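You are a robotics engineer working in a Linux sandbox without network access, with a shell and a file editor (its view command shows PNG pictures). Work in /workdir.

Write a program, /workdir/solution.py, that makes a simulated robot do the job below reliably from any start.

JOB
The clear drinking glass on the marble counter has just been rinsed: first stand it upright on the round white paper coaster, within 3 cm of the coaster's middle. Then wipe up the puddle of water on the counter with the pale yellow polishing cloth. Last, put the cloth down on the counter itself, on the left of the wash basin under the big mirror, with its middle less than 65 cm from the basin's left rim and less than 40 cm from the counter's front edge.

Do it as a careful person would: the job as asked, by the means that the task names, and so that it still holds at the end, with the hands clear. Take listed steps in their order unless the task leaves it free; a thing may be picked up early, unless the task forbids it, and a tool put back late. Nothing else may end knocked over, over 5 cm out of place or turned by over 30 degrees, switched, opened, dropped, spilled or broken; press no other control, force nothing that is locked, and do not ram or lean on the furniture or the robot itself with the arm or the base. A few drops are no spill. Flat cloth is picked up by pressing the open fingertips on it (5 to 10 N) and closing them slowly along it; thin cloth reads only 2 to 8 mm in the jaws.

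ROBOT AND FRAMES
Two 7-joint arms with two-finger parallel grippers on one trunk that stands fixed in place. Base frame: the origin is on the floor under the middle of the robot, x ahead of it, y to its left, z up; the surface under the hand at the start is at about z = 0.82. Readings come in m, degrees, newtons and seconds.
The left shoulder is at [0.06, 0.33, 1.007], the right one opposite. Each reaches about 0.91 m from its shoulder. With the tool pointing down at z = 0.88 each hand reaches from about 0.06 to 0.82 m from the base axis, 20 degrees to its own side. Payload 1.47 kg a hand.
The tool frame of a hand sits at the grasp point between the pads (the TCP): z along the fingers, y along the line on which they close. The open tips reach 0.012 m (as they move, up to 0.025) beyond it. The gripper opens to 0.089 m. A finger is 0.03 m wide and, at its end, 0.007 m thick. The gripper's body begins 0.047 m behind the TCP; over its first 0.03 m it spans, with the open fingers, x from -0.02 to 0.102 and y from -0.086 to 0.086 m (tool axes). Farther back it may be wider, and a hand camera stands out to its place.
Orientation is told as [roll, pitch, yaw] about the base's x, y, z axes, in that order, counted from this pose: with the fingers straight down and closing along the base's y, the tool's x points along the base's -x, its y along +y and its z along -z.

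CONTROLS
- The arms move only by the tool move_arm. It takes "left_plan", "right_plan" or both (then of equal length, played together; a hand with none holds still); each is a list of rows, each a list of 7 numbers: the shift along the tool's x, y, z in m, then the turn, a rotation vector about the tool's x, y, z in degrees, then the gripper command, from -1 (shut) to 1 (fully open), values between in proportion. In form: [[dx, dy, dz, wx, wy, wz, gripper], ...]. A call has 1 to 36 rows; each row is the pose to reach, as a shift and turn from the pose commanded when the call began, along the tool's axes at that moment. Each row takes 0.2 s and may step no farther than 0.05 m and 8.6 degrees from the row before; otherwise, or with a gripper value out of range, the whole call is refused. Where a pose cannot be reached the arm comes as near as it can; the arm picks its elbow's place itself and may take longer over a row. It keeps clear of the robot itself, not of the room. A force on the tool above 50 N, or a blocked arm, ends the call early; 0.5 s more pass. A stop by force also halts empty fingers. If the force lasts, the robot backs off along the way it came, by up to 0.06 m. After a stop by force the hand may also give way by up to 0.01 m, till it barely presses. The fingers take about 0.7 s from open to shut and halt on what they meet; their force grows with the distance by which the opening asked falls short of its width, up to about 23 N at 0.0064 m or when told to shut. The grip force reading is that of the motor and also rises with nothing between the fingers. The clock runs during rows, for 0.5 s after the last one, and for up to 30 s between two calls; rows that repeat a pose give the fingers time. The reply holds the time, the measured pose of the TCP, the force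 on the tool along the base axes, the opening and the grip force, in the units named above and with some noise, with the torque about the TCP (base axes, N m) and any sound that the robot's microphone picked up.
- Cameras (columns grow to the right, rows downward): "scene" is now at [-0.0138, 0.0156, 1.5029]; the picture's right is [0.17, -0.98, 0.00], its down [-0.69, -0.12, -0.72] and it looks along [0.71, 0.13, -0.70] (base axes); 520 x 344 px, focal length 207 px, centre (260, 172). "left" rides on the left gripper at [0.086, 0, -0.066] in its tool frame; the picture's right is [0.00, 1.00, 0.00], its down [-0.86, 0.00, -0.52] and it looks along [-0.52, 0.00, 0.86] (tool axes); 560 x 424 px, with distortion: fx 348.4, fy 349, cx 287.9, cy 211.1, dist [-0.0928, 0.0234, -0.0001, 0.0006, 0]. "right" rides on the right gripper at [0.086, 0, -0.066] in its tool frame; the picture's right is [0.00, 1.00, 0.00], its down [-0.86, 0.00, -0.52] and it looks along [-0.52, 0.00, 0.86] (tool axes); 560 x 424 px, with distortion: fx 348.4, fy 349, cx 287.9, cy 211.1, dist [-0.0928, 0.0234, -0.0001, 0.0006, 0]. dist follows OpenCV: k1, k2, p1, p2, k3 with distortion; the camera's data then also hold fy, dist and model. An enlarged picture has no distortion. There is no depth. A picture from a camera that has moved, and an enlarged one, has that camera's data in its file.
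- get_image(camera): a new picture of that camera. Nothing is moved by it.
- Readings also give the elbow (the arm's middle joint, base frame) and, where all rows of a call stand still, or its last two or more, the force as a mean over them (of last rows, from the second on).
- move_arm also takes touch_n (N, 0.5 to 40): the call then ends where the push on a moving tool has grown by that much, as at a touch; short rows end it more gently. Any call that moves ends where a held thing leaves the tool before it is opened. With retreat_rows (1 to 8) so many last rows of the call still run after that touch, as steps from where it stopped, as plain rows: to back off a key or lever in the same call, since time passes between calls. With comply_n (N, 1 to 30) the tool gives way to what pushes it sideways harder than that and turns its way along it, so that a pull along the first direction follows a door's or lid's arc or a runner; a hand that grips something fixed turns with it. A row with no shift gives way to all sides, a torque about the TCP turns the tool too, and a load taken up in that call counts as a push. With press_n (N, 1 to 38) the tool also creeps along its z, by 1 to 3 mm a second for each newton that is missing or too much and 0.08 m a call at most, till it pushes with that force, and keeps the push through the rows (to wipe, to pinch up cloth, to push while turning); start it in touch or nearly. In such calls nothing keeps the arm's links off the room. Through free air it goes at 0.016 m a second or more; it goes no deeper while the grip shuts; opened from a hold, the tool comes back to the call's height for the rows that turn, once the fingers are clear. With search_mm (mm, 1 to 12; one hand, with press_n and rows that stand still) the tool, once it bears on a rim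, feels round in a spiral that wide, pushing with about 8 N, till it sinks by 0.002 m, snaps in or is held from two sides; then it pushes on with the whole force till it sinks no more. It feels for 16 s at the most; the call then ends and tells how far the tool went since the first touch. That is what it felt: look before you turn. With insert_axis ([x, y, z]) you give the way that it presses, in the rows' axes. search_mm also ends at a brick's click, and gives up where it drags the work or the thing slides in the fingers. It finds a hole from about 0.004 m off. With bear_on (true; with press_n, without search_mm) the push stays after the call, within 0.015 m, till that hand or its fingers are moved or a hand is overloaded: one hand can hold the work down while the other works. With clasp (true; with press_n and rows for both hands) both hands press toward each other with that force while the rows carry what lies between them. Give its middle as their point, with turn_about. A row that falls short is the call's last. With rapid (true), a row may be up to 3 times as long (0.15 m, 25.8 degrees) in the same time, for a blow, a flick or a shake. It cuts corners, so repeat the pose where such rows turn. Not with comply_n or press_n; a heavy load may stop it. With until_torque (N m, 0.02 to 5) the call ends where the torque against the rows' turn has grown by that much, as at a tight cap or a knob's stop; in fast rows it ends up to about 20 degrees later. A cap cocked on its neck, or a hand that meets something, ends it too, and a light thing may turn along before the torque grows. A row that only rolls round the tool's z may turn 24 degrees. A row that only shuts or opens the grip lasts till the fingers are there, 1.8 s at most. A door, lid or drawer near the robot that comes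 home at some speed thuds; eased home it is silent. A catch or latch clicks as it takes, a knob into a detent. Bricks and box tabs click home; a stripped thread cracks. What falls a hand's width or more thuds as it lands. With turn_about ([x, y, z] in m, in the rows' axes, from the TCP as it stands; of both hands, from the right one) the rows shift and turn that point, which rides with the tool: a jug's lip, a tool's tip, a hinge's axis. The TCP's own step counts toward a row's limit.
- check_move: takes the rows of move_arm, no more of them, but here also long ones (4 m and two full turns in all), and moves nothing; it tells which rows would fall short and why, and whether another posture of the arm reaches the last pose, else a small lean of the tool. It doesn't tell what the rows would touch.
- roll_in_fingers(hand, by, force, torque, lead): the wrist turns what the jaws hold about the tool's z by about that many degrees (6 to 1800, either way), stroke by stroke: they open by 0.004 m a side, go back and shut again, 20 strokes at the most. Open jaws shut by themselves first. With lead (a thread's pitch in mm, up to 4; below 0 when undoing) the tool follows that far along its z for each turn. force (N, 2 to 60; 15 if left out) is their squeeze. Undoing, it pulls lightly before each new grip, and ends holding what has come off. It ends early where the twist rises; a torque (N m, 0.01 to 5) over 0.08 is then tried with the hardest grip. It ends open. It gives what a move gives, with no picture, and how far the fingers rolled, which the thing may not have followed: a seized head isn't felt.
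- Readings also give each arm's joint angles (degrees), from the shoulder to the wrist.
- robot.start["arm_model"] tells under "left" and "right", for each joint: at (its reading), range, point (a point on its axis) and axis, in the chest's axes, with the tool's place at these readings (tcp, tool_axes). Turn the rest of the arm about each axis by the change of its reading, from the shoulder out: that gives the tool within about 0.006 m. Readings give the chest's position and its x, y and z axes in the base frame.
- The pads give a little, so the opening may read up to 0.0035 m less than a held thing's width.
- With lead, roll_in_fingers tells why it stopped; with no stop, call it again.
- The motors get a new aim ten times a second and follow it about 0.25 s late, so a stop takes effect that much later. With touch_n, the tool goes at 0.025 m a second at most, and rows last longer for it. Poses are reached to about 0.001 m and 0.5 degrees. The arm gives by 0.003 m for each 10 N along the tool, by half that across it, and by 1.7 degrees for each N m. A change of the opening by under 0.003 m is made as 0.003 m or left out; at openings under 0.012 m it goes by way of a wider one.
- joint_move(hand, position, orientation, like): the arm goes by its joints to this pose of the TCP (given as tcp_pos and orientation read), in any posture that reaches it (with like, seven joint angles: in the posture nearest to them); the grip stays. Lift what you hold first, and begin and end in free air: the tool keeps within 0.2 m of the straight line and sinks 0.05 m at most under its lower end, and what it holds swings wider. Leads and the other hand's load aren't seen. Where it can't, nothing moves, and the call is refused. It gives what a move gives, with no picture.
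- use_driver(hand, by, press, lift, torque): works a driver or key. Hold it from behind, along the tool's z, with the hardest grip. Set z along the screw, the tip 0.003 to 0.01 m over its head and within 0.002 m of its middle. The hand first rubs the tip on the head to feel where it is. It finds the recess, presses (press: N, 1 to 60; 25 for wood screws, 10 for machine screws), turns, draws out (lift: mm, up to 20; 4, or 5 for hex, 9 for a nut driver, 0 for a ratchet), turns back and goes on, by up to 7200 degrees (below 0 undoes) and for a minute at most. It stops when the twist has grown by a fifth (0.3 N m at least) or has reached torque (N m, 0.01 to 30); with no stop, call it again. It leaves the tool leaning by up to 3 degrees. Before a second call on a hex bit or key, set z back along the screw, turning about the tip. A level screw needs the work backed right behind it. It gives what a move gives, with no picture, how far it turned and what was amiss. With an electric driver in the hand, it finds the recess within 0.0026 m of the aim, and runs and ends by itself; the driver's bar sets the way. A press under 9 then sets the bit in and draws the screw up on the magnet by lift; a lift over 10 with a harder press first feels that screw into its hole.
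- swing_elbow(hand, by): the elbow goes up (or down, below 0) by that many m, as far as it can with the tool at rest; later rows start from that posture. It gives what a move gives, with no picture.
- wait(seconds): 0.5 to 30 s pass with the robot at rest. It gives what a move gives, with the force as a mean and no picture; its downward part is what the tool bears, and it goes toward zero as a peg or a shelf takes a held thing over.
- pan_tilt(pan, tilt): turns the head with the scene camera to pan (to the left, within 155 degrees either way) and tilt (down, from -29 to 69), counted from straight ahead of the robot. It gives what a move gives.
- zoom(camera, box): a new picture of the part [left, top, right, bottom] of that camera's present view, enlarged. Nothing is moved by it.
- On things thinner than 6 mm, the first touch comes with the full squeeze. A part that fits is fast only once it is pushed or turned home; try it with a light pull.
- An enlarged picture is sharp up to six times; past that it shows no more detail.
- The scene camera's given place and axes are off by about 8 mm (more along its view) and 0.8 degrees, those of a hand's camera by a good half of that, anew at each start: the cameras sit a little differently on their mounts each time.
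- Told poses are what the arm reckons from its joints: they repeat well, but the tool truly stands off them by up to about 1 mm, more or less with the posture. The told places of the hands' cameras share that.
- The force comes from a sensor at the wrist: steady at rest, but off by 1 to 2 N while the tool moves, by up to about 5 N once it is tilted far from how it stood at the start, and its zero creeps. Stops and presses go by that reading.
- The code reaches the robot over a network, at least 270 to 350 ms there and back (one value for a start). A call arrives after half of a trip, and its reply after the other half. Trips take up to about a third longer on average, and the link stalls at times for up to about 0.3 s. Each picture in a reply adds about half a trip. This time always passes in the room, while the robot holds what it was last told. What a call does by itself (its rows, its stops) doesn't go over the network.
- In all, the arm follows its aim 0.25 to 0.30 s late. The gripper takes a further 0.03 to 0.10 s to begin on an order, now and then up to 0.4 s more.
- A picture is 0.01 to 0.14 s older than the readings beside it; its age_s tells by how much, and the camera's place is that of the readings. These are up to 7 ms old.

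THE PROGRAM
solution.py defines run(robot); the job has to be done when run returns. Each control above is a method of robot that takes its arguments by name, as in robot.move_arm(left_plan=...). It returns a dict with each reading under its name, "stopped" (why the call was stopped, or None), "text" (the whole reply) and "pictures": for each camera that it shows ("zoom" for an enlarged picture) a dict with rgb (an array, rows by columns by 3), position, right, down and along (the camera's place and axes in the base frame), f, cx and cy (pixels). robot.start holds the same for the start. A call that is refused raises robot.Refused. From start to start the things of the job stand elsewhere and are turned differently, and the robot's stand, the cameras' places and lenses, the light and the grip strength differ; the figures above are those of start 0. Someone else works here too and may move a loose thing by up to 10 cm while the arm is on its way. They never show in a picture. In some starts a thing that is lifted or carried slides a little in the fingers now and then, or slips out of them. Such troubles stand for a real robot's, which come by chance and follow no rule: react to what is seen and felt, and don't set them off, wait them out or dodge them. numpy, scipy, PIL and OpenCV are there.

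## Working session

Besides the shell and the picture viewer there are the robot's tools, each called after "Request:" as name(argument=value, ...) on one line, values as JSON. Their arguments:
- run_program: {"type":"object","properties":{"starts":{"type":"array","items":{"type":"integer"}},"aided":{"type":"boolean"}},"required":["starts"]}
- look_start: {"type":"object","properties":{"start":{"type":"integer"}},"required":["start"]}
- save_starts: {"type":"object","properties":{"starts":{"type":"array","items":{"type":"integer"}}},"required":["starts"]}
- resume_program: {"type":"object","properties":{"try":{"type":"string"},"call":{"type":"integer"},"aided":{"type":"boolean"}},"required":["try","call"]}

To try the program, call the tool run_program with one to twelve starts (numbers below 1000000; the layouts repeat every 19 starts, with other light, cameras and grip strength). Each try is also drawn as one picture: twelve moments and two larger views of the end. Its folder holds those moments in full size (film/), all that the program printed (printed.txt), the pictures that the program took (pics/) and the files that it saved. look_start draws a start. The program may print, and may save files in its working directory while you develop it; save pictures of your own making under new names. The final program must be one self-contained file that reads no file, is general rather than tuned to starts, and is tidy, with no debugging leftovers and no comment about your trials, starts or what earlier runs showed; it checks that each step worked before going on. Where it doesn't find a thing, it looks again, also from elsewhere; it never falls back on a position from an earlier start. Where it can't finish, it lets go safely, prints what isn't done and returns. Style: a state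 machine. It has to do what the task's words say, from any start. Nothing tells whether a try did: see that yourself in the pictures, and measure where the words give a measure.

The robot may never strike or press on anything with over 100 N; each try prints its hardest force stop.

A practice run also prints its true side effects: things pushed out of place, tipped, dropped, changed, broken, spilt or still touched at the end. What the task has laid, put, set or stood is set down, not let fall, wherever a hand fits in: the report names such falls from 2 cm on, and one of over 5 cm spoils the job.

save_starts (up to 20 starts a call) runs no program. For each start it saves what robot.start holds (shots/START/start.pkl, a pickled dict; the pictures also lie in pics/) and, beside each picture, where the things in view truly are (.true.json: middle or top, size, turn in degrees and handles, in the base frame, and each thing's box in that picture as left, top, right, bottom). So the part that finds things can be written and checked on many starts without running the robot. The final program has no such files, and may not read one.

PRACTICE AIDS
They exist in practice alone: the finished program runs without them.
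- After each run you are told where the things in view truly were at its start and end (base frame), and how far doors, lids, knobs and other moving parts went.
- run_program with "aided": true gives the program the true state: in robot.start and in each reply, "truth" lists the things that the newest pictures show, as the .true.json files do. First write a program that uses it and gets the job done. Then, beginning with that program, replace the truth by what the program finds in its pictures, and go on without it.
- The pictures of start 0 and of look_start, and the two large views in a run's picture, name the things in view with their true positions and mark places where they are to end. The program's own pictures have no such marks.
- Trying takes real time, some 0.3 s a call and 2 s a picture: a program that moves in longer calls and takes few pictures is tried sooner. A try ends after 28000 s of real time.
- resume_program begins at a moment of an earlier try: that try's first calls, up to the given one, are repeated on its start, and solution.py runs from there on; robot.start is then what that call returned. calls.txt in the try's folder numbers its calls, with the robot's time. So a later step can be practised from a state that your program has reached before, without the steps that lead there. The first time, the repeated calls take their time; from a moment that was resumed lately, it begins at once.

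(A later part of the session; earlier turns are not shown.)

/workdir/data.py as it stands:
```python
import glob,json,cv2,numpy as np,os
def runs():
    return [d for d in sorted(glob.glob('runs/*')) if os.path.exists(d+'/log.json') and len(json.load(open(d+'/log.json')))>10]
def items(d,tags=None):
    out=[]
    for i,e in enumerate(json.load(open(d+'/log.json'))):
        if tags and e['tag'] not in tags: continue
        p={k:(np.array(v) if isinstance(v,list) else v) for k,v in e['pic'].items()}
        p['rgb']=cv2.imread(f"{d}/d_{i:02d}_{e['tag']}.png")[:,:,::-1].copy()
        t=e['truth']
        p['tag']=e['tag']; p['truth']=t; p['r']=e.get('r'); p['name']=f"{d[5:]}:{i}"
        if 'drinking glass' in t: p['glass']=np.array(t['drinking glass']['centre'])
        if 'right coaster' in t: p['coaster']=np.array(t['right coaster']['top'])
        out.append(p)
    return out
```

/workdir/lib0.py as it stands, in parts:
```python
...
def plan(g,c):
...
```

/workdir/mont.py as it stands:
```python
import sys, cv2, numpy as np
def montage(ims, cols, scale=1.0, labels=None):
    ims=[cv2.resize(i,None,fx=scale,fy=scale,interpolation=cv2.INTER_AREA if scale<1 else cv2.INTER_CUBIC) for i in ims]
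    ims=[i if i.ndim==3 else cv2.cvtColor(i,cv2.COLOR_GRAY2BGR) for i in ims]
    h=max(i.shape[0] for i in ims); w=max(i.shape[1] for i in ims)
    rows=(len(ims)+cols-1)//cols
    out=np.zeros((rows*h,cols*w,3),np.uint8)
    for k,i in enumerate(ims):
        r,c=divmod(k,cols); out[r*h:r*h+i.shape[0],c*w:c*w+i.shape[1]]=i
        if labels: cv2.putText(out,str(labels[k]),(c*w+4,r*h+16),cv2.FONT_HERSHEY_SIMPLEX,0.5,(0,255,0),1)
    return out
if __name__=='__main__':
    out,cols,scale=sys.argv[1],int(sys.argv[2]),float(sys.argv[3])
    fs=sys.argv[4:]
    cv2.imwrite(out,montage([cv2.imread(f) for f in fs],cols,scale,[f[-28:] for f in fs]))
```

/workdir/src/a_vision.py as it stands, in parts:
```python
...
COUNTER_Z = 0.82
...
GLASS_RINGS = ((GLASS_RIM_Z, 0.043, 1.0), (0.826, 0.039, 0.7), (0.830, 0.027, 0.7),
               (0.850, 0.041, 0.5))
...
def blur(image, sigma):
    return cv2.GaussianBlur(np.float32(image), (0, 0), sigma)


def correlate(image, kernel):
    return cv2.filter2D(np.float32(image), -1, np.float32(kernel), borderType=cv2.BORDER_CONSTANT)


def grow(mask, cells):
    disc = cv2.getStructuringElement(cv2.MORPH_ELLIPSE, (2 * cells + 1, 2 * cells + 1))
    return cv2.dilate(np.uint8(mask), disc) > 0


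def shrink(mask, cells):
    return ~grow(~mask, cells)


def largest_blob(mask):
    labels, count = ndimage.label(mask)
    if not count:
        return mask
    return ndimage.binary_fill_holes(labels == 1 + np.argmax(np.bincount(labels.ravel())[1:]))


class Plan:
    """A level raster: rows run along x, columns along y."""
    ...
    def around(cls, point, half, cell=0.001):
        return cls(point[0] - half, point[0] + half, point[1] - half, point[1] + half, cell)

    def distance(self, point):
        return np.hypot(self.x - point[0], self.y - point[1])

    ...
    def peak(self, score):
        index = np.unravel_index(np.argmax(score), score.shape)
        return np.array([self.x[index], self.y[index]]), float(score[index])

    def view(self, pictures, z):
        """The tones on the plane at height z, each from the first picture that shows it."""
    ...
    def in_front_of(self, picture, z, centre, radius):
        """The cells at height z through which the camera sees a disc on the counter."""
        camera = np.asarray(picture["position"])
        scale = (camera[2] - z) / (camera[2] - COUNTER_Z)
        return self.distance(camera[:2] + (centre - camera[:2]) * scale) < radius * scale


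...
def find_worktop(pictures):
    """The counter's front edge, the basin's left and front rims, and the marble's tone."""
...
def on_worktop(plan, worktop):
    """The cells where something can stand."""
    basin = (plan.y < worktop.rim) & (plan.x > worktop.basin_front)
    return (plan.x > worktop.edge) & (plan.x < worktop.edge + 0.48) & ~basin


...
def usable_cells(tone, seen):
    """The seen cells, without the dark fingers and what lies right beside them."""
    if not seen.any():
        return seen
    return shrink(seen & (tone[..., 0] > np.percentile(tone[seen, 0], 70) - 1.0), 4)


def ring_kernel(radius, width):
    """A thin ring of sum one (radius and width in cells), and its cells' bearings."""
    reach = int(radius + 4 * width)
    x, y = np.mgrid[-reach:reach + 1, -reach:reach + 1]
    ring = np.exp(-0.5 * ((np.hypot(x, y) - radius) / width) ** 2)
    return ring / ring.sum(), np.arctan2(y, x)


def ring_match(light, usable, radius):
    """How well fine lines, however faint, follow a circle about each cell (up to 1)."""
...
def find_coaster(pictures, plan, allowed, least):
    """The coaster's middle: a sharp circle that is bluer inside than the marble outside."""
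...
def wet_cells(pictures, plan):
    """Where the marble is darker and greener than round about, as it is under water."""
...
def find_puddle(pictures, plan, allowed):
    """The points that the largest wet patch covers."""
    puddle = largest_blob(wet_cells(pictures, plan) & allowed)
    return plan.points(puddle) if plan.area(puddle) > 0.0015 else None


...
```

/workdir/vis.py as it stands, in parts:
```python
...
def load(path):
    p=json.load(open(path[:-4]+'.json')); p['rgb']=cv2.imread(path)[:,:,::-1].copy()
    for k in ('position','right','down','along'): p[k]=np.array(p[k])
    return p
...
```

```bash
cd /workdir; cut -c1-190 runs/010_start5/trace.txt | sed -n 20,75p; for n in 13 17 18; do ls runs/010_start$n/pics | grep png | tr '\n' ' '; echo; done
```

```text
set_glass glass [0.482 0.105] coaster [0.48  0.106] cloth None
   44.4 right 4 {'touch_n': 3} [0.4535, 0.1322, 0.8802] F [0.1, -0.2, -2.6] op 0.008 27.6 q [34, 23, 18, 108, -13, 36, 13] stopped in row 4 (right hand): the force on the tool changed by as 
   47.2 right 8  [0.453, 0.1325, 0.8805] F [0.1, -0.1, 0.1] op 0.0315 0.0 q [34, 23, 18, 108, -13, 36, 13] 
   49.0 right 5  [0.453, 0.1331, 0.9698] F [0.1, -0.1, 0.1] op 0.0315 0.1 q [32, 16, 20, 101, -9, 48, 10] 
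check_glass glass [0.482 0.105] coaster [0.48  0.106] cloth None
   50.4 right 3  [0.4541, 0.0776, 0.9797] F [0.1, 0.3, -0.2] op 0.0887 0.2 q [27, 1, 19, 127, 0, 22, 0] 
sight_puddle glass [0.486 0.108] coaster [0.48  0.106] cloth None
   55.8 right 20  [0.3003, -0.6702, 1.1291] F [0.3, 0.0, 0.2] op 0.0887 0.0 q [-17, -13, -32, 101, -7, 90, 6] 
   63.1 right 16  [0.4301, -0.0763, 0.9973] F [0.1, -0.2, 0.1] op 0.0887 0.0 q [28, -24, 7, 148, 5, 26, -4] 
sight_cloth glass [0.486 0.108] coaster [0.48  0.106] cloth None
   66.3 right 9  [0.7639, -0.1567, 1.1001] F [0.0, -0.6, 0.5] op 0.0887 0.1 q [16, 28, -2, 70, 2, 51, -1] 
pinch_cloth glass [0.486 0.108] coaster [0.48  0.106] cloth [ 0.822 -0.161  0.915]
   68.8 right 4  [0.8227, -0.1616, 0.9775] F [-0.2, -0.2, 0.5] op 0.0887 0.0 q [17, 44, -6, 63, 0, 43, 11] 
   72.1 right 11 {'touch_n': 4} [0.8231, -0.1602, 0.9381] F [-0.4, -0.4, 1.4] op 0.0887 0.4 q [19, 46, -9, 67, 2, 38, 10] stopped in row 6 (right hand): the force on the tool changed by as m
   73.7 right 4 {'press_n': 7} [0.8248, -0.1602, 0.9374] F [-1.9, -0.7, 5.8] op 0.0891 0.3 q [19, 47, -9, 66, 2, 37, 10] 
   79.3 right 23 {'press_n': 7} [0.8227, -0.1604, 0.9484] F [1.6, -0.5, 8.6] op 0.0084 16.5 q [19, 45, -9, 67, 2, 37, 10] 
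   80.7 right 2  [0.8218, -0.1608, 0.9746] F [0.2, -0.2, -0.2] op 0.008 16.9 q [19, 44, -9, 64, 2, 42, 10] 
   83.5 right 9  [0.7637, -0.1729, 1.1614] F [0.1, -0.7, -0.2] op 0.008 17.1 q [19, 32, -9, 54, 1, 65, 9] 
wipe glass [0.486 0.108] coaster [0.48  0.106] cloth [ 0.822 -0.161  0.915]
   87.5 right 16  [0.4489, -0.1932, 1.0496] F [0.1, -0.2, -0.1] op 0.0072 14.5 q [36, -14, -14, 117, -4, 76, 114] 
   90.5 right 10  [0.4513, -0.1176, 0.8804] F [0.0, -0.5, 0.0] op 0.0072 14.6 q [38, 2, -9, 130, 0, 48, 120] 
   92.6 right 7 {'touch_n': 3} [0.4522, -0.118, 0.859] F [0.1, -0.6, 1.2] op 0.0076 15.5 q [37, 4, -9, 131, 1, 45, 119] stopped in row 4 (right hand): the force on the tool changed by as muc
   99.6 right 31 {'press_n': 5} [0.5051, -0.0062, 0.8531] F [0.0, -2.9, 5.0] op 0.0076 14.9 q [40, 23, -5, 107, 2, 51, 126] 
   106.6 right 31 {'press_n': 5} [0.451, -0.1136, 0.8524] F [-0.1, 1.8, 5.4] op 0.0076 14.2 q [36, 5, -7, 132, 1, 43, 119] 
check_dry glass [0.486 0.108] coaster [0.48  0.106] cloth [ 0.822 -0.161  0.915]
   108.7 right 6  [0.4509, -0.1152, 0.9676] F [0.3, -0.4, -0.4] op 0.0072 14.3 q [35, -4, -6, 122, -1, 63, 121] 
   111.9 right 12  [0.5757, -0.1887, 1.0494] F [0.1, -0.6, -0.3] op 0.0076 16.0 q [24, 11, -10, 90, 2, 79, 14] 
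lay_cloth glass [0.486 0.108] coaster [0.48  0.106] cloth [ 0.822 -0.161  0.915]
   113.4 right 1  [0.5752, -0.1876, 1.05] F [0.2, -0.5, -0.3] op 0.0076 15.8 q [25, 11, -10, 90, 2, 80, 14] 
   116.2 right 10  [0.4995, -0.1879, 0.8801] F [0.3, -0.5, 0.1] op 0.0076 15.5 q [26, 5, -8, 126, 1, 49, 17] 
   118.1 right 7 {'touch_n': 3} [0.5007, -0.1877, 0.8641] F [0.6, -0.6, 2.2] op 0.0076 15.4 q [26, 7, -8, 127, 1, 46, 17] stopped in row 3 (right hand): the force on the tool changed by as m
   121.7 right 10  [0.5, -0.1879, 0.8632] F [0.2, -0.5, 0.1] op 0.0663 0.1 q [26, 7, -8, 127, 1, 46, 17] 
   123.7 right 6  [0.4995, -0.1883, 0.9701] F [0.1, -0.8, -0.2] op 0.0663 0.0 q [26, -1, -8, 118, 0, 64, 18] 
check_cloth glass [0.486 0.108] coaster [0.48  0.106] cloth [ 0.822 -0.161  0.915]
   127.3 right 14  [0.2993, -0.6704, 1.129] F [0.6, -0.4, 0.4] op 0.0872 0.1 q [-4, -16, -43, 102, -10, 90, 10] 
check_glass glass [0.486 0.108] coaster [0.48  0.106] cloth [ 0.822 -0.161  0.915]
   136.0 right 20  [0.453, 0.0783, 0.9781] F [0.1, -0.4, 0.0] op 0.0872 0.0 q [38, 1, 8, 127, 0, 22, 0] 
   142.2 right 20  [0.2983, -0.6683, 1.1302] F [0.2, -0.4, 0.0] op 0.0872 0.0 q [-3, -17, -43, 102, -11, 90, 10] 
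000_left.png 000_right.png 000_scene.png 004_scene.png 005_zoom.png 006_zoom.png 007_zoom.png 008_zoom.png 009_zoom.png 010_zoom.png 013_left.png 015_left.png 018_left.png 031_left.png 037_left.png 040_scene.png 041_zoom.png 042_zoom.png 043_zoom.png 044_zoom.png 045_zoom.png 046_zoom.png 049_right.png 051_right.png 054_right.png 056_right.png 074_zoom.png 085_zoom.png 095_zoom.png 106_zoom.png 114_scene.png 115_zoom.png 116_zoom.png 117_zoom.png 118_zoom.png 119_zoom.png 120_zoom.png 122_right.png 
000_left.png 000_right.png 000_scene.png 004_scene.png 005_zoom.png 006_zoom.png 007_zoom.png 008_zoom.png 009_zoom.png 010_zoom.png 013_left.png 015_left.png 018_left.png 020_left.png 023_left.png 035_left.png 041_left.png 044_scene.png 045_zoom.png 046_zoom.png 047_zoom.png 048_zoom.png 049_zoom.png 050_zoom.png 053_right.png 055_right.png 058_right.png 077_zoom.png 088_zoom.png 099_zoom.png 109_zoom.png 117_scene.png 118_zoom.png 119_zoom.png 120_zoom.png 121_zoom.png 122_zoom.png 123_zoom.png 125_right.png 128_right.png 131_scene.png 132_zoom.png 133_zoom.png 134_zoom.png 135_zoom.png 136_zoom.png 137_zoom.png 139_left.png 141_left.png 144_left.png 146_left.png 148_left.png 150_left.png 152_left.png 155_left.png 157_left.png 159_left.png 161_left.png 168_left.png 173_left.png 
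000_left.png 000_right.png 000_scene.png 004_scene.png 005_zoom.png 006_zoom.png 007_zoom.png 008_zoom.png 009_zoom.png 010_zoom.png 013_left.png 015_left.png 018_left.png 031_left.png 038_left.png 040_scene.png 041_zoom.png 042_zoom.png 043_zoom.png 044_zoom.png 045_zoom.png 046_zoom.png 049_right.png 051_right.png 053_right.png 056_right.png 058_right.png 076_zoom.png 087_zoom.png 097_zoom.png 108_zoom.png 116_scene.png 117_zoom.png 118_zoom.png 119_zoom.png 120_zoom.png 121_zoom.png 122_zoom.png 124_right.png 
```

View /workdir/runs/010_start5/film.png

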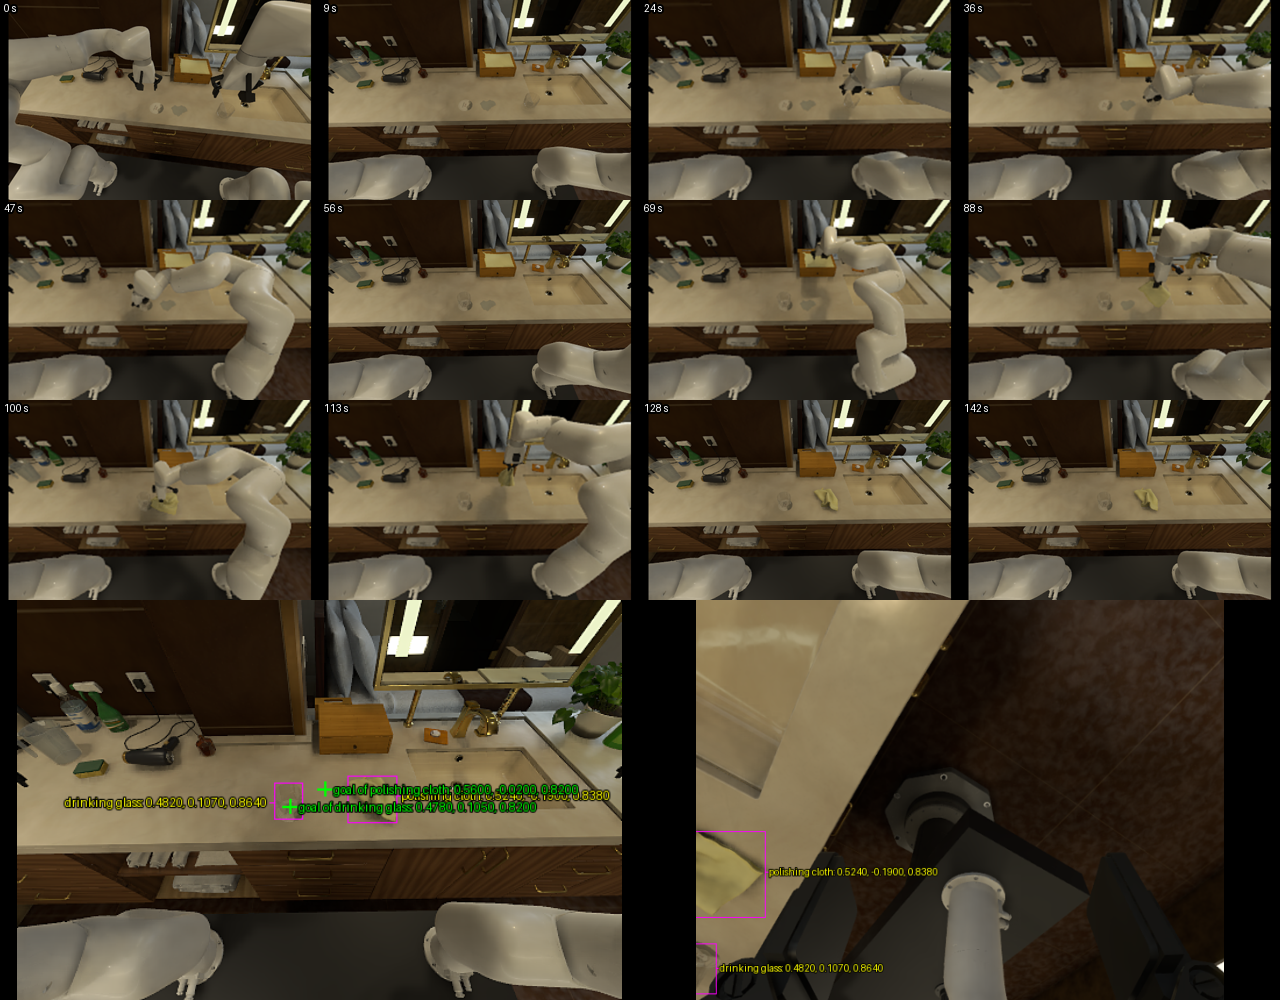

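```bash
cd /workdir && cat > tv3.py <<'E'
import sys,glob; sys.path.insert(0,'src')
import importlib, a_vision as V
from a_vision import *
from vis import load
def seq(d):
    return sorted(glob.glob(d+'/pics/*.png'))
def groups(d):
    """overviews and lone zooms"""
    F=seq(d); ov=[]; lone=[]; i=3
    while i<len(F):
        if F[i].endswith('scene.png'): ov.append([load(f) for f in F[i+1:i+7]]+[load(F[i])]); i+=7
        else:
            if F[i].endswith('zoom.png'): lone.append(load(F[i]))
            i+=1
    return ov,lone
if __name__=='__main__':
    rows=[]
    for d in sys.argv[1:]:
        ov,lone=groups(d); W=find_worktop(ov[1]); pl=Plan(0.2,0.9,-0.55,0.6,0.002)
        P=find_puddle(ov[1],pl,on_worktop(pl,W)&(pl.y<W.rim+0.4)); m=P.mean(0); q=Plan.around(m,0.14,0.002); f=Plan.around(m,0.14,0.001)
        row=[]
        for pics in (ov[1],[lone[0]],[lone[-1]],ov[2]):
            t,s=f.view(pics,0.82); t=blur(t-np.median(t[s],0),1.0)
            im=cv2.cvtColor(np.clip(150+t[...,0]*500,0,255).astype(np.uint8),cv2.COLOR_GRAY2BGR)
            w=cv2.resize(np.uint8(wet_cells(pics,q)),im.shape[1::-1],interpolation=0)>0; im[grow(w,1)&~w]=(0,0,255)
            row.append(im[::-1,::-1])
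            if len(row)==2: row.append(cv2.cvtColor(np.clip(128+t[...,1]*2000,0,255).astype(np.uint8),cv2.COLOR_GRAY2BGR)[::-1,::-1])
        rows.append(np.hstack([r[:280,:280] for r in row]))
    cv2.imwrite('tmp/o3.png',np.vstack(rows))
E
python3 tv3.py runs/010_start{5,13,17,18}
```

```text
(no output)
```

View /workdir/tmp/o3.png

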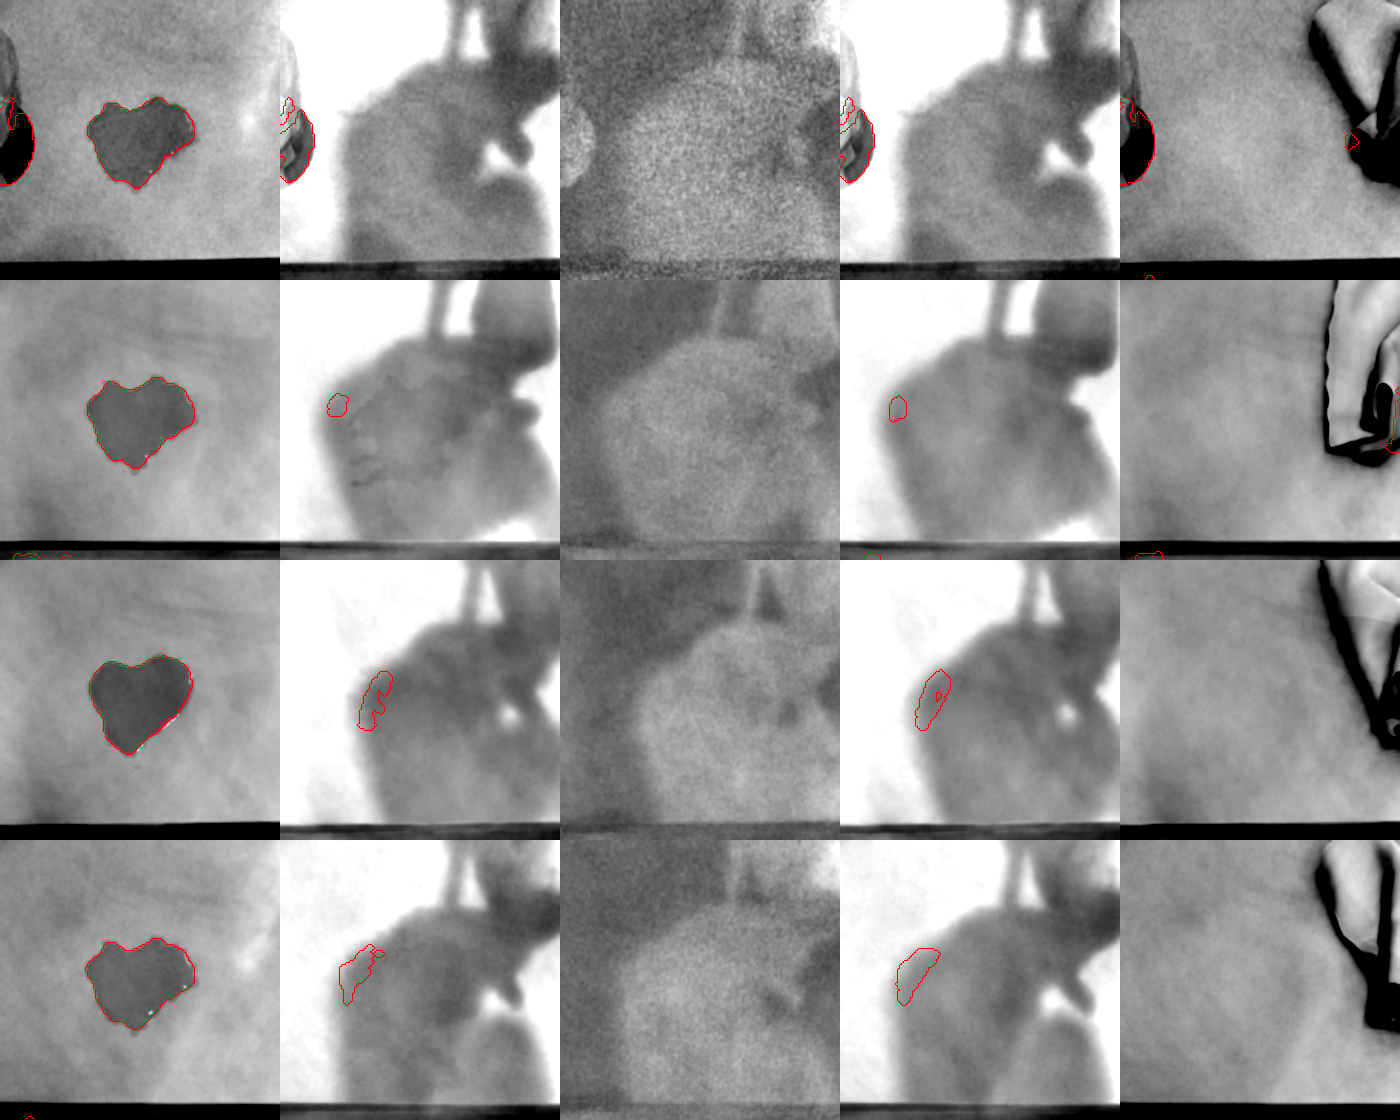

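```bash
cd /workdir && grep -v "^   " runs/010_start17/trace.txt | tail -19 | cut -c1-90; python3 mont.py tmp/o3.png 4 0.75 runs/010_start17/pics/{041_left,125_right,128_right,139_left,141_left,144_left,146_left,161_left}.png
```

```text
check_dry glass [0.634 0.319] coaster [0.628 0.318] cloth [ 0.768 -0.061  0.925]
lay_cloth glass [0.634 0.319] coaster [0.628 0.318] cloth [ 0.768 -0.061  0.925]
check_cloth glass [0.634 0.319] coaster [0.628 0.318] cloth [ 0.768 -0.061  0.925]
check_glass glass [0.634 0.319] coaster [0.628 0.318] cloth [ 0.768 -0.061  0.925]
survey glass [0.634 0.319] coaster [0.628 0.318] cloth [ 0.768 -0.061  0.925]
sight_coaster glass [0.634 0.319] coaster [0.629 0.328] cloth [ 0.768 -0.061  0.925]
sight_glass glass [0.634 0.319] coaster [0.628 0.319] cloth [ 0.768 -0.061  0.925]
grasp_glass glass [0.63  0.313] coaster [0.628 0.319] cloth [ 0.768 -0.061  0.925]
sight_glass glass [0.63  0.313] coaster [0.628 0.319] cloth [ 0.768 -0.061  0.925]
grasp_glass glass [0.631 0.317] coaster [0.628 0.319] cloth [ 0.768 -0.061  0.925]
sight_glass glass [0.631 0.317] coaster [0.628 0.319] cloth [ 0.768 -0.061  0.925]
grasp_glass glass [0.63  0.313] coaster [0.628 0.319] cloth [ 0.768 -0.061  0.925]
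sight_glass glass [0.63  0.313] coaster [0.628 0.319] cloth [ 0.768 -0.061  0.925]
grasp_glass glass [0.63  0.317] coaster [0.628 0.319] cloth [ 0.768 -0.061  0.925]
sight_glass glass [0.63  0.317] coaster [0.628 0.319] cloth [ 0.768 -0.061  0.925]
grasp_glass glass [0.63  0.316] coaster [0.628 0.319] cloth [ 0.768 -0.061  0.925]
carry_glass glass [0.631 0.321] coaster [0.628 0.319] cloth [ 0.768 -0.061  0.925]
set_glass glass [0.628 0.319] coaster [0.628 0.318] cloth [ 0.768 -0.061  0.925]
check_glass glass [0.628 0.319] coaster [0.628 0.318] cloth [ 0.768 -0.061  0.925]
```

View /workdir/tmp/o3.png

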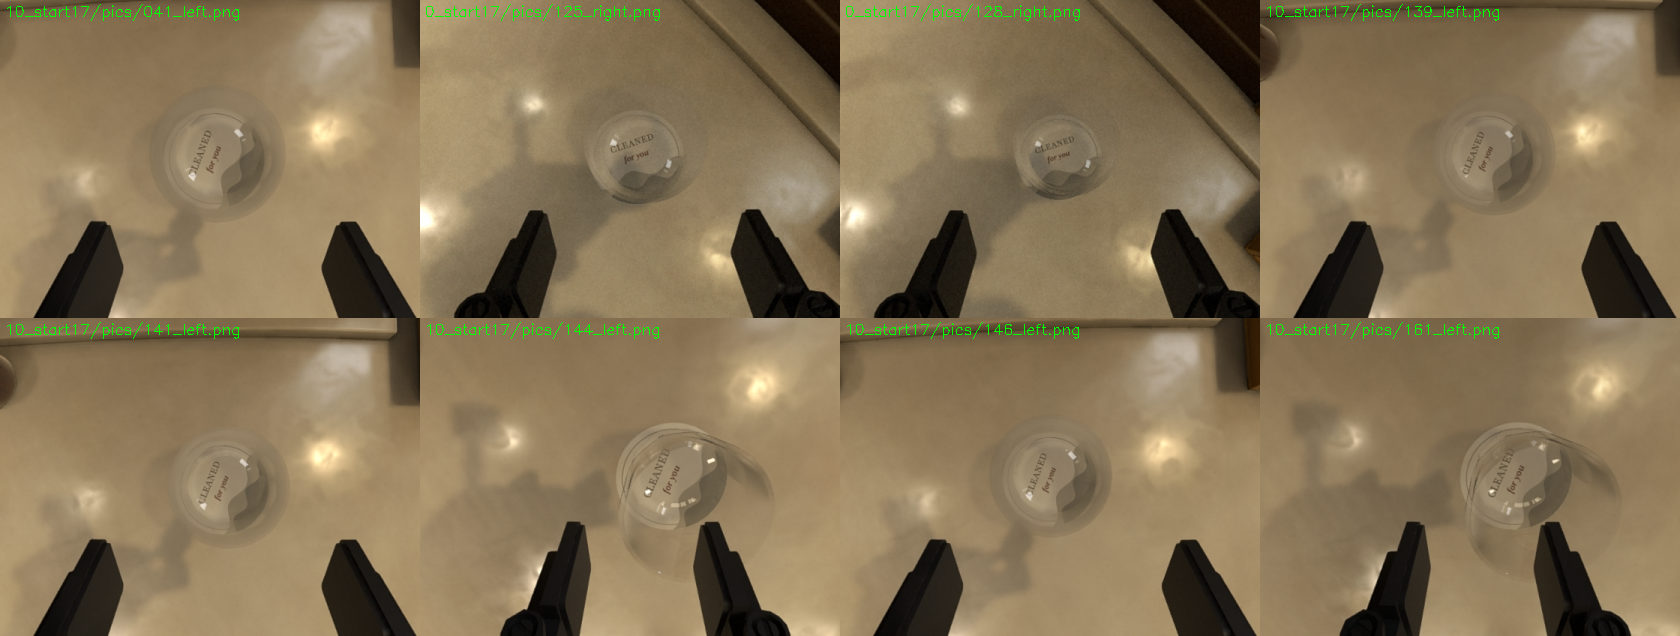

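```bash
cd /workdir && cat > tv4.py <<'E'
import sys; sys.path.insert(0,'src')
from a_vision import *
from data import *
from vis import load
def step_match(channel,usable,radius,sig,c):
    gx, gy = np.gradient(blur(channel, sig)); slope=np.hypot(gx,gy)
    weight = usable / (slope + c * np.median(slope[usable]) + 1e-9)
    ring, bearing = ring_kernel(radius, 1.5)
    return np.maximum(-(correlate(gx * weight, ring * np.cos(bearing))+ correlate(gy * weight, ring * np.sin(bearing))),0)
def maps(P,pl,c):
    out=[]
    for i,(z,r,w) in enumerate(GLASS_RINGS):
        tone,seen=pl.view(P,z); u=usable_cells(tone,seen)
        if c is not None: u&=~pl.in_front_of(P[0],z,c,0.056)
        vis=correlate(u,ring_kernel(r/pl.cell,1.3)[0]).clip(0,1)
        out.append((w,vis,ring_match(tone[...,0],u,r/pl.cell)/np.maximum(vis,0.7)))
        if i==0:
            hp=blur(tone[...,0],4)-tone[...,0]
            ex=[(vis,step_match(-tone[...,0],u,r/pl.cell,1.2,2)/np.maximum(vis,0.7)),(vis,step_match(hp,u,(r+0.001)/pl.cell,1.2,1)/np.maximum(vis,0.7))]
    return out,ex
def comb(M):
    W=sum(w*v for w,v,m in M); T=sum(w*v*np.log(m+0.02) for w,v,m in M)
    return (np.exp(T/(W+1e-6))-0.02)*np.sqrt(W/sum(m[0] for m in M))
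S=[]
for d in runs():
    T=items(d,['tile']); 
    p=items(d,['coaster'])[0]; pl=Plan.around(p['position'],0.2); c=find_coaster([p],pl,True,0.45)
    S.append(('tile',T,T[0]['glass'],0.12,None))
    for p in items(d,['glass','hover','placed','coaster']):
        if p['tag']=='hover' and p['name'] in('009_start13:10','009_start15:10'): continue
        if p['tag']=='coaster': S.append(('coaster',[p],c,0.09,c))
        else: S.append((p['tag'],[p],p['glass'],0.09 if p['tag']=='placed' else 0.14,c))
g=np.array([0.63,0.319]); c=np.array([0.628,0.318])
for n in ('125_right','128_right'): S.append(('x-right',[load(f'runs/010_start17/pics/{n}.png')],g,0.09,c))
for n in (144,148,152,157,161):
    S.append(('x-hover',[load(f'runs/010_start17/pics/{n}_left.png')],g,0.14,c)); S.append(('x-hover-nb',S[-1][1],g,0.14,None))
from tv3 import groups
for n,g in ((5,(0.482,0.107)),(13,(0.61,0.338)),(17,(0.63,0.319)),(18,(0.52,0.276))):
    for ov in groups(f'runs/010_start{n}')[0][1:3]:
        pl=Plan.around(g,0.15); c=find_coaster(ov,pl,True,0.2); S.append(('x-scene',ov,c,0.09,c))
res={}
for tag,P,g,R,c in S:
    pl=Plan.around(g,R+0.06); M,ex=maps(P,pl,c); ok=pl.distance(g)<R
    for k,s in enumerate([comb(M),comb(M+[(0.7,*ex[0])]),comb(M+[(0.7,*ex[1])]),ex[1][1]]):
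        xy,b=pl.peak(s*ok); f=pl.peak(s*ok*(pl.distance(xy)>0.03))[1]
        res.setdefault((tag,k),[]).append((b,b/f,np.hypot(*(xy-g[:2]))))
for k,v in sorted(res.items()):
    v=np.array(v); f=lambda a:np.round(np.percentile(a,[0,50,100]),3)
    print(str(k).ljust(18),'best',f(v[:,0]),'ratio',f(v[:,1]),'err',f(v[:,2]))
E
time python3 tv4.py
```

```text
('coaster', 0)     best [0.037 0.058 0.088] ratio [1.021 1.127 1.536] err [0.004 0.071 0.089]
('coaster', 1)     best [0.042 0.052 0.082] ratio [1.01  1.114 1.502] err [0.004 0.059 0.085]
('coaster', 2)     best [0.044 0.066 0.089] ratio [1.004 1.118 1.954] err [0.001 0.049 0.09 ]
('coaster', 3)     best [0.243 0.301 0.367] ratio [1.013 1.095 1.331] err [0.002 0.066 0.088]
('glass', 0)       best [0.143 0.283 0.464] ratio [1.795 2.623 5.651] err [0.001 0.006 0.01 ]
('glass', 1)       best [0.172 0.303 0.509] ratio [2.303 3.482 5.119] err [0.001 0.004 0.009]
('glass', 2)       best [0.158 0.284 0.468] ratio [2.137 3.118 5.468] err [0.001 0.004 0.009]
('glass', 3)       best [0.311 0.502 0.688] ratio [1.006 1.468 1.906] err [0.001 0.004 0.127]
('hover', 0)       best [0.206 0.295 0.341] ratio [2.036 2.871 3.772] err [0.001 0.003 0.01 ]
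('hover', 1)       best [0.205 0.271 0.321] ratio [1.652 3.068 4.604] err [0.001 0.004 0.009]
('hover', 2)       best [0.187 0.258 0.318] ratio [1.576 2.494 3.412] err [0.    0.004 0.009]
('hover', 3)       best [0.323 0.377 0.425] ratio [1.001 1.066 1.203] err [0.002 0.047 0.139]
('placed', 0)      best [0.111 0.221 0.32 ] ratio [1.655 3.967 5.45 ] err [0.    0.006 0.009]
('placed', 1)      best [0.117 0.241 0.333] ratio [1.841 4.312 6.809] err [0.001 0.005 0.009]
('placed', 2)      best [0.11  0.223 0.324] ratio [1.468 3.166 5.177] err [0.001 0.004 0.008]
('placed', 3)      best [0.298 0.368 0.576] ratio [1.003 1.132 1.848] err [0.002 0.077 0.087]
('tile', 0)        best [0.164 0.262 0.356] ratio [2.036 2.59  4.441] err [0.004 0.013 0.024]
('tile', 1)        best [0.139 0.22  0.321] ratio [1.417 2.28  4.381] err [0.007 0.012 0.025]
('tile', 2)        best [0.126 0.222 0.325] ratio [1.537 2.804 3.917] err [0.003 0.013 0.025]
('tile', 3)        best [0.235 0.284 0.389] ratio [1.    1.219 1.725] err [0.009 0.076 0.118]
('x-hover', 0)     best [0.111 0.122 0.127] ratio [1.251 1.371 1.527] err [0.    0.001 0.008]
('x-hover', 1)     best [0.145 0.146 0.149] ratio [1.663 1.958 2.055] err [0.005 0.007 0.008]
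('x-hover', 2)     best [0.115 0.12  0.129] ratio [1.323 1.362 1.493] err [0.005 0.005 0.007]
('x-hover', 3)     best [0.4   0.419 0.425] ratio [1.112 1.124 1.194] err [0.061 0.064 0.066]
('x-hover-nb', 0)  best [0.395 0.399 0.407] ratio [2.885 3.457 3.868] err [0.009 0.01  0.011]
('x-hover-nb', 1)  best [0.338 0.348 0.354] ratio [3.015 3.375 3.693] err [0.008 0.008 0.009]
('x-hover-nb', 2)  best [0.309 0.327 0.334] ratio [2.552 2.747 3.013] err [0.006 0.008 0.008]
('x-hover-nb', 3)  best [0.357 0.369 0.382] ratio [1.038 1.06  1.065] err [0.042 0.062 0.064]
('x-right', 0)     best [0.06  0.071 0.082] ratio [1.106 1.32  1.535] err [0.006 0.039 0.071]
('x-right', 1)     best [0.062 0.072 0.082] ratio [1.055 1.284 1.513] err [0.006 0.006 0.006]
('x-right', 2)     best [0.075 0.078 0.082] ratio [1.217 1.298 1.379] err [0.004 0.005 0.006]
('x-right', 3)     best [0.297 0.304 0.312] ratio [1.075 1.117 1.158] err [0.065 0.076 0.087]
('x-scene', 0)     best [0.14  0.157 0.234] ratio [1.368 2.215 2.808] err [0.005 0.007 0.009]
('x-scene', 1)     best [0.09  0.162 0.188] ratio [1.117 2.117 3.933] err [0.004 0.007 0.032]
('x-scene', 2)     best [0.148 0.172 0.189] ratio [1.701 2.382 3.686] err [0.004 0.006 0.009]
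('x-scene', 3)     best [0.259 0.311 0.456] ratio [1.232 1.5   3.108] err [0.004 0.006 0.09 ]
real	0m19.875s
user	0m19.926s
sys	0m0.780s
```

```bash
cd /workdir && cat > tv5.py <<'E'
from tv3 import *
from data import items
def meas(before,after,plan,wiped):
    puddle = largest_blob(wet_cells(before, plan) & wiped)
    outline = grow(puddle, 3) & ~shrink(puddle, 3)
    lights = [plan.view(p, COUNTER_Z)[0][..., 0] for p in (before, after)]
    old, new = [(blur(l, 0.7) - blur(l, 2.0)) for l in lights]
    share=old[outline]@new[outline]/(old[outline]@old[outline])
    eo,en=[np.hypot(*np.gradient(f)) for f in (old,new)]
    st=np.percentile(eo[outline],85)
    return f'{share:5.2f} '+' '.join(f'{(en>k*st)[wiped].sum()/(eo>k*st)[wiped].sum():.2f}' for k in (0.3,0.4,0.5,0.6))
for d in sys.argv[1:]:
    ov,lone=groups(d); W=find_worktop(ov[1]); pl=Plan(0.2,0.9,-0.55,0.6,0.002)
    P=find_puddle(ov[1],pl,on_worktop(pl,W)&(pl.y<W.rim+0.4)); m=P.mean(0); q=Plan.around(m,0.14,0.002); w=q.distance(m)<0.09
    print(d[5:],' | '.join(meas(ov[1],[a],q,w) for a in lone[:3]))
T=items('runs/009_start9',['tile']); q=Plan.around((0.47,0.01),0.14,0.002); w=q.distance((0.47,0.01))<0.09
print(' | '.join(meas(T[1:2],[load(f'runs/{f}_zoom.png')],q,w) for f in ('005_start9/pics/073','006_start9/pics/074','006_start9/pics/088')))
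E
python3 tv5.py runs/010_start{5,13,17,18}; grep -A12 "^sight_cloth" runs/010_start13/trace.txt | cut -c1-150; grep -c . runs/010_start1[38]/printed.txt;  grep -v "^   " runs/010_start18/trace.txt | cut -c1-90 | head -14
```

```text
010_start5  0.04 0.79 0.38 0.19 0.11
010_start13  0.09 0.45 0.24 0.09 0.03 |  0.01 0.14 0.07 0.02 0.01 |  0.02 0.14 0.09 0.07 0.05
010_start17  0.04 0.14 0.05 0.01 0.00 |  0.04 0.08 0.03 0.00 0.00 |  0.03 0.07 0.01 0.00 0.00
010_start18  0.03 0.53 0.34 0.21 0.14 |  0.00 0.32 0.23 0.17 0.10 |  0.00 0.34 0.23 0.18 0.12
 0.07 0.97 0.77 0.55 0.29 | -0.00 0.12 0.02 0.01 0.00 | -0.03 0.03 0.00 0.00 0.00
sight_cloth glass [0.61  0.338] coaster [0.606 0.336] cloth None
   69.7 right 10  [0.6645, -0.0537, 1.0977] F [-0.6, -0.1, 0.4] op 0.0889 0.1 q [12, 14, 14, 90, -5, 45, 3] 
pinch_cloth glass [0.61  0.338] coaster [0.606 0.336] cloth [ 0.72  -0.058  0.905]
   72.3 right 4  [0.7203, -0.0577, 0.9695] F [-0.4, -0.5, 0.2] op 0.0889 0.0 q [20, 29, 4, 88, -19, 35, 30] 
   75.5 right 11 {'touch_n': 4} [0.7208, -0.0574, 0.9385] F [-0.4, -0.4, 2.0] op 0.0889 0.0 q [21, 31, 4, 90, -20, 31, 32] stopped in row 5 (right han
   77.2 right 4 {'press_n': 7} [0.7225, -0.0573, 0.9377] F [-2.2, -0.5, 5.5] op 0.0892 0.4 q [21, 32, 4, 90, -20, 31, 32] 
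   86.5 right 23 {'press_n': 7} [0.7193, -0.0573, 0.9486] F [1.3, 0.3, 7.1] op 0.0075 23.1 q [21, 30, 3, 90, -20, 32, 32] 
   87.9 right 2  [0.7183, -0.0583, 0.9672] F [-0.1, -0.3, 0.0] op 0.0073 23.1 q [21, 29, 4, 88, -19, 35, 30] 
   90.4 right 8  [0.7186, -0.0585, 1.1498] F [0.4, -0.9, -0.3] op 0.0073 23.0 q [21, 29, 6, 58, -14, 64, 22] 
wipe glass [0.61  0.338] coaster [0.606 0.336] cloth [ 0.72  -0.058  0.905]
   94.0 right 14  [0.3928, -0.0822, 1.0499] F [-0.3, -0.1, -0.3] op 0.0073 21.9 q [32, -12, 4, 116, 1, 76, 110] 
   96.9 right 10  [0.3722, -0.0097, 0.8811] F [-0.2, 0.1, -0.1] op 0.0073 22.1 q [35, 2, 11, 129, 0, 48, 120] 
   98.9 right 7 {'touch_n': 3} [0.373, -0.0092, 0.8631] F [-0.4, -0.4, 2.4] op 0.0073 22.2 q [35, 4, 11, 130, -1, 46, 120] stopped in row 4 (right han
runs/010_start13/printed.txt:6
runs/010_start18/printed.txt:6
unfold glass None coaster None cloth None
survey glass None coaster None cloth None
sight_coaster glass None coaster [0.528 0.288] cloth None
sight_glass glass None coaster [0.516 0.275] cloth None
grasp_glass glass [ 0.391 -0.299] coaster [0.516 0.275] cloth None
carry_glass glass [ 0.392 -0.299] coaster [0.516 0.275] cloth None
set_glass glass [0.516 0.275] coaster [0.516 0.274] cloth None
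check_glass glass [0.516 0.275] coaster [0.516 0.274] cloth None
sight_puddle glass [0.516 0.271] coaster [0.516 0.274] cloth None
sight_cloth glass [0.516 0.271] coaster [0.516 0.274] cloth None
pinch_cloth glass [0.516 0.271] coaster [0.516 0.274] cloth [ 0.768 -0.152  0.915]
wipe glass [0.516 0.271] coaster [0.516 0.274] cloth [ 0.768 -0.152  0.915]
check_dry glass [0.516 0.271] coaster [0.516 0.274] cloth [ 0.768 -0.152  0.915]
wipe glass [0.516 0.271] coaster [0.516 0.274] cloth [ 0.768 -0.152  0.915]
```

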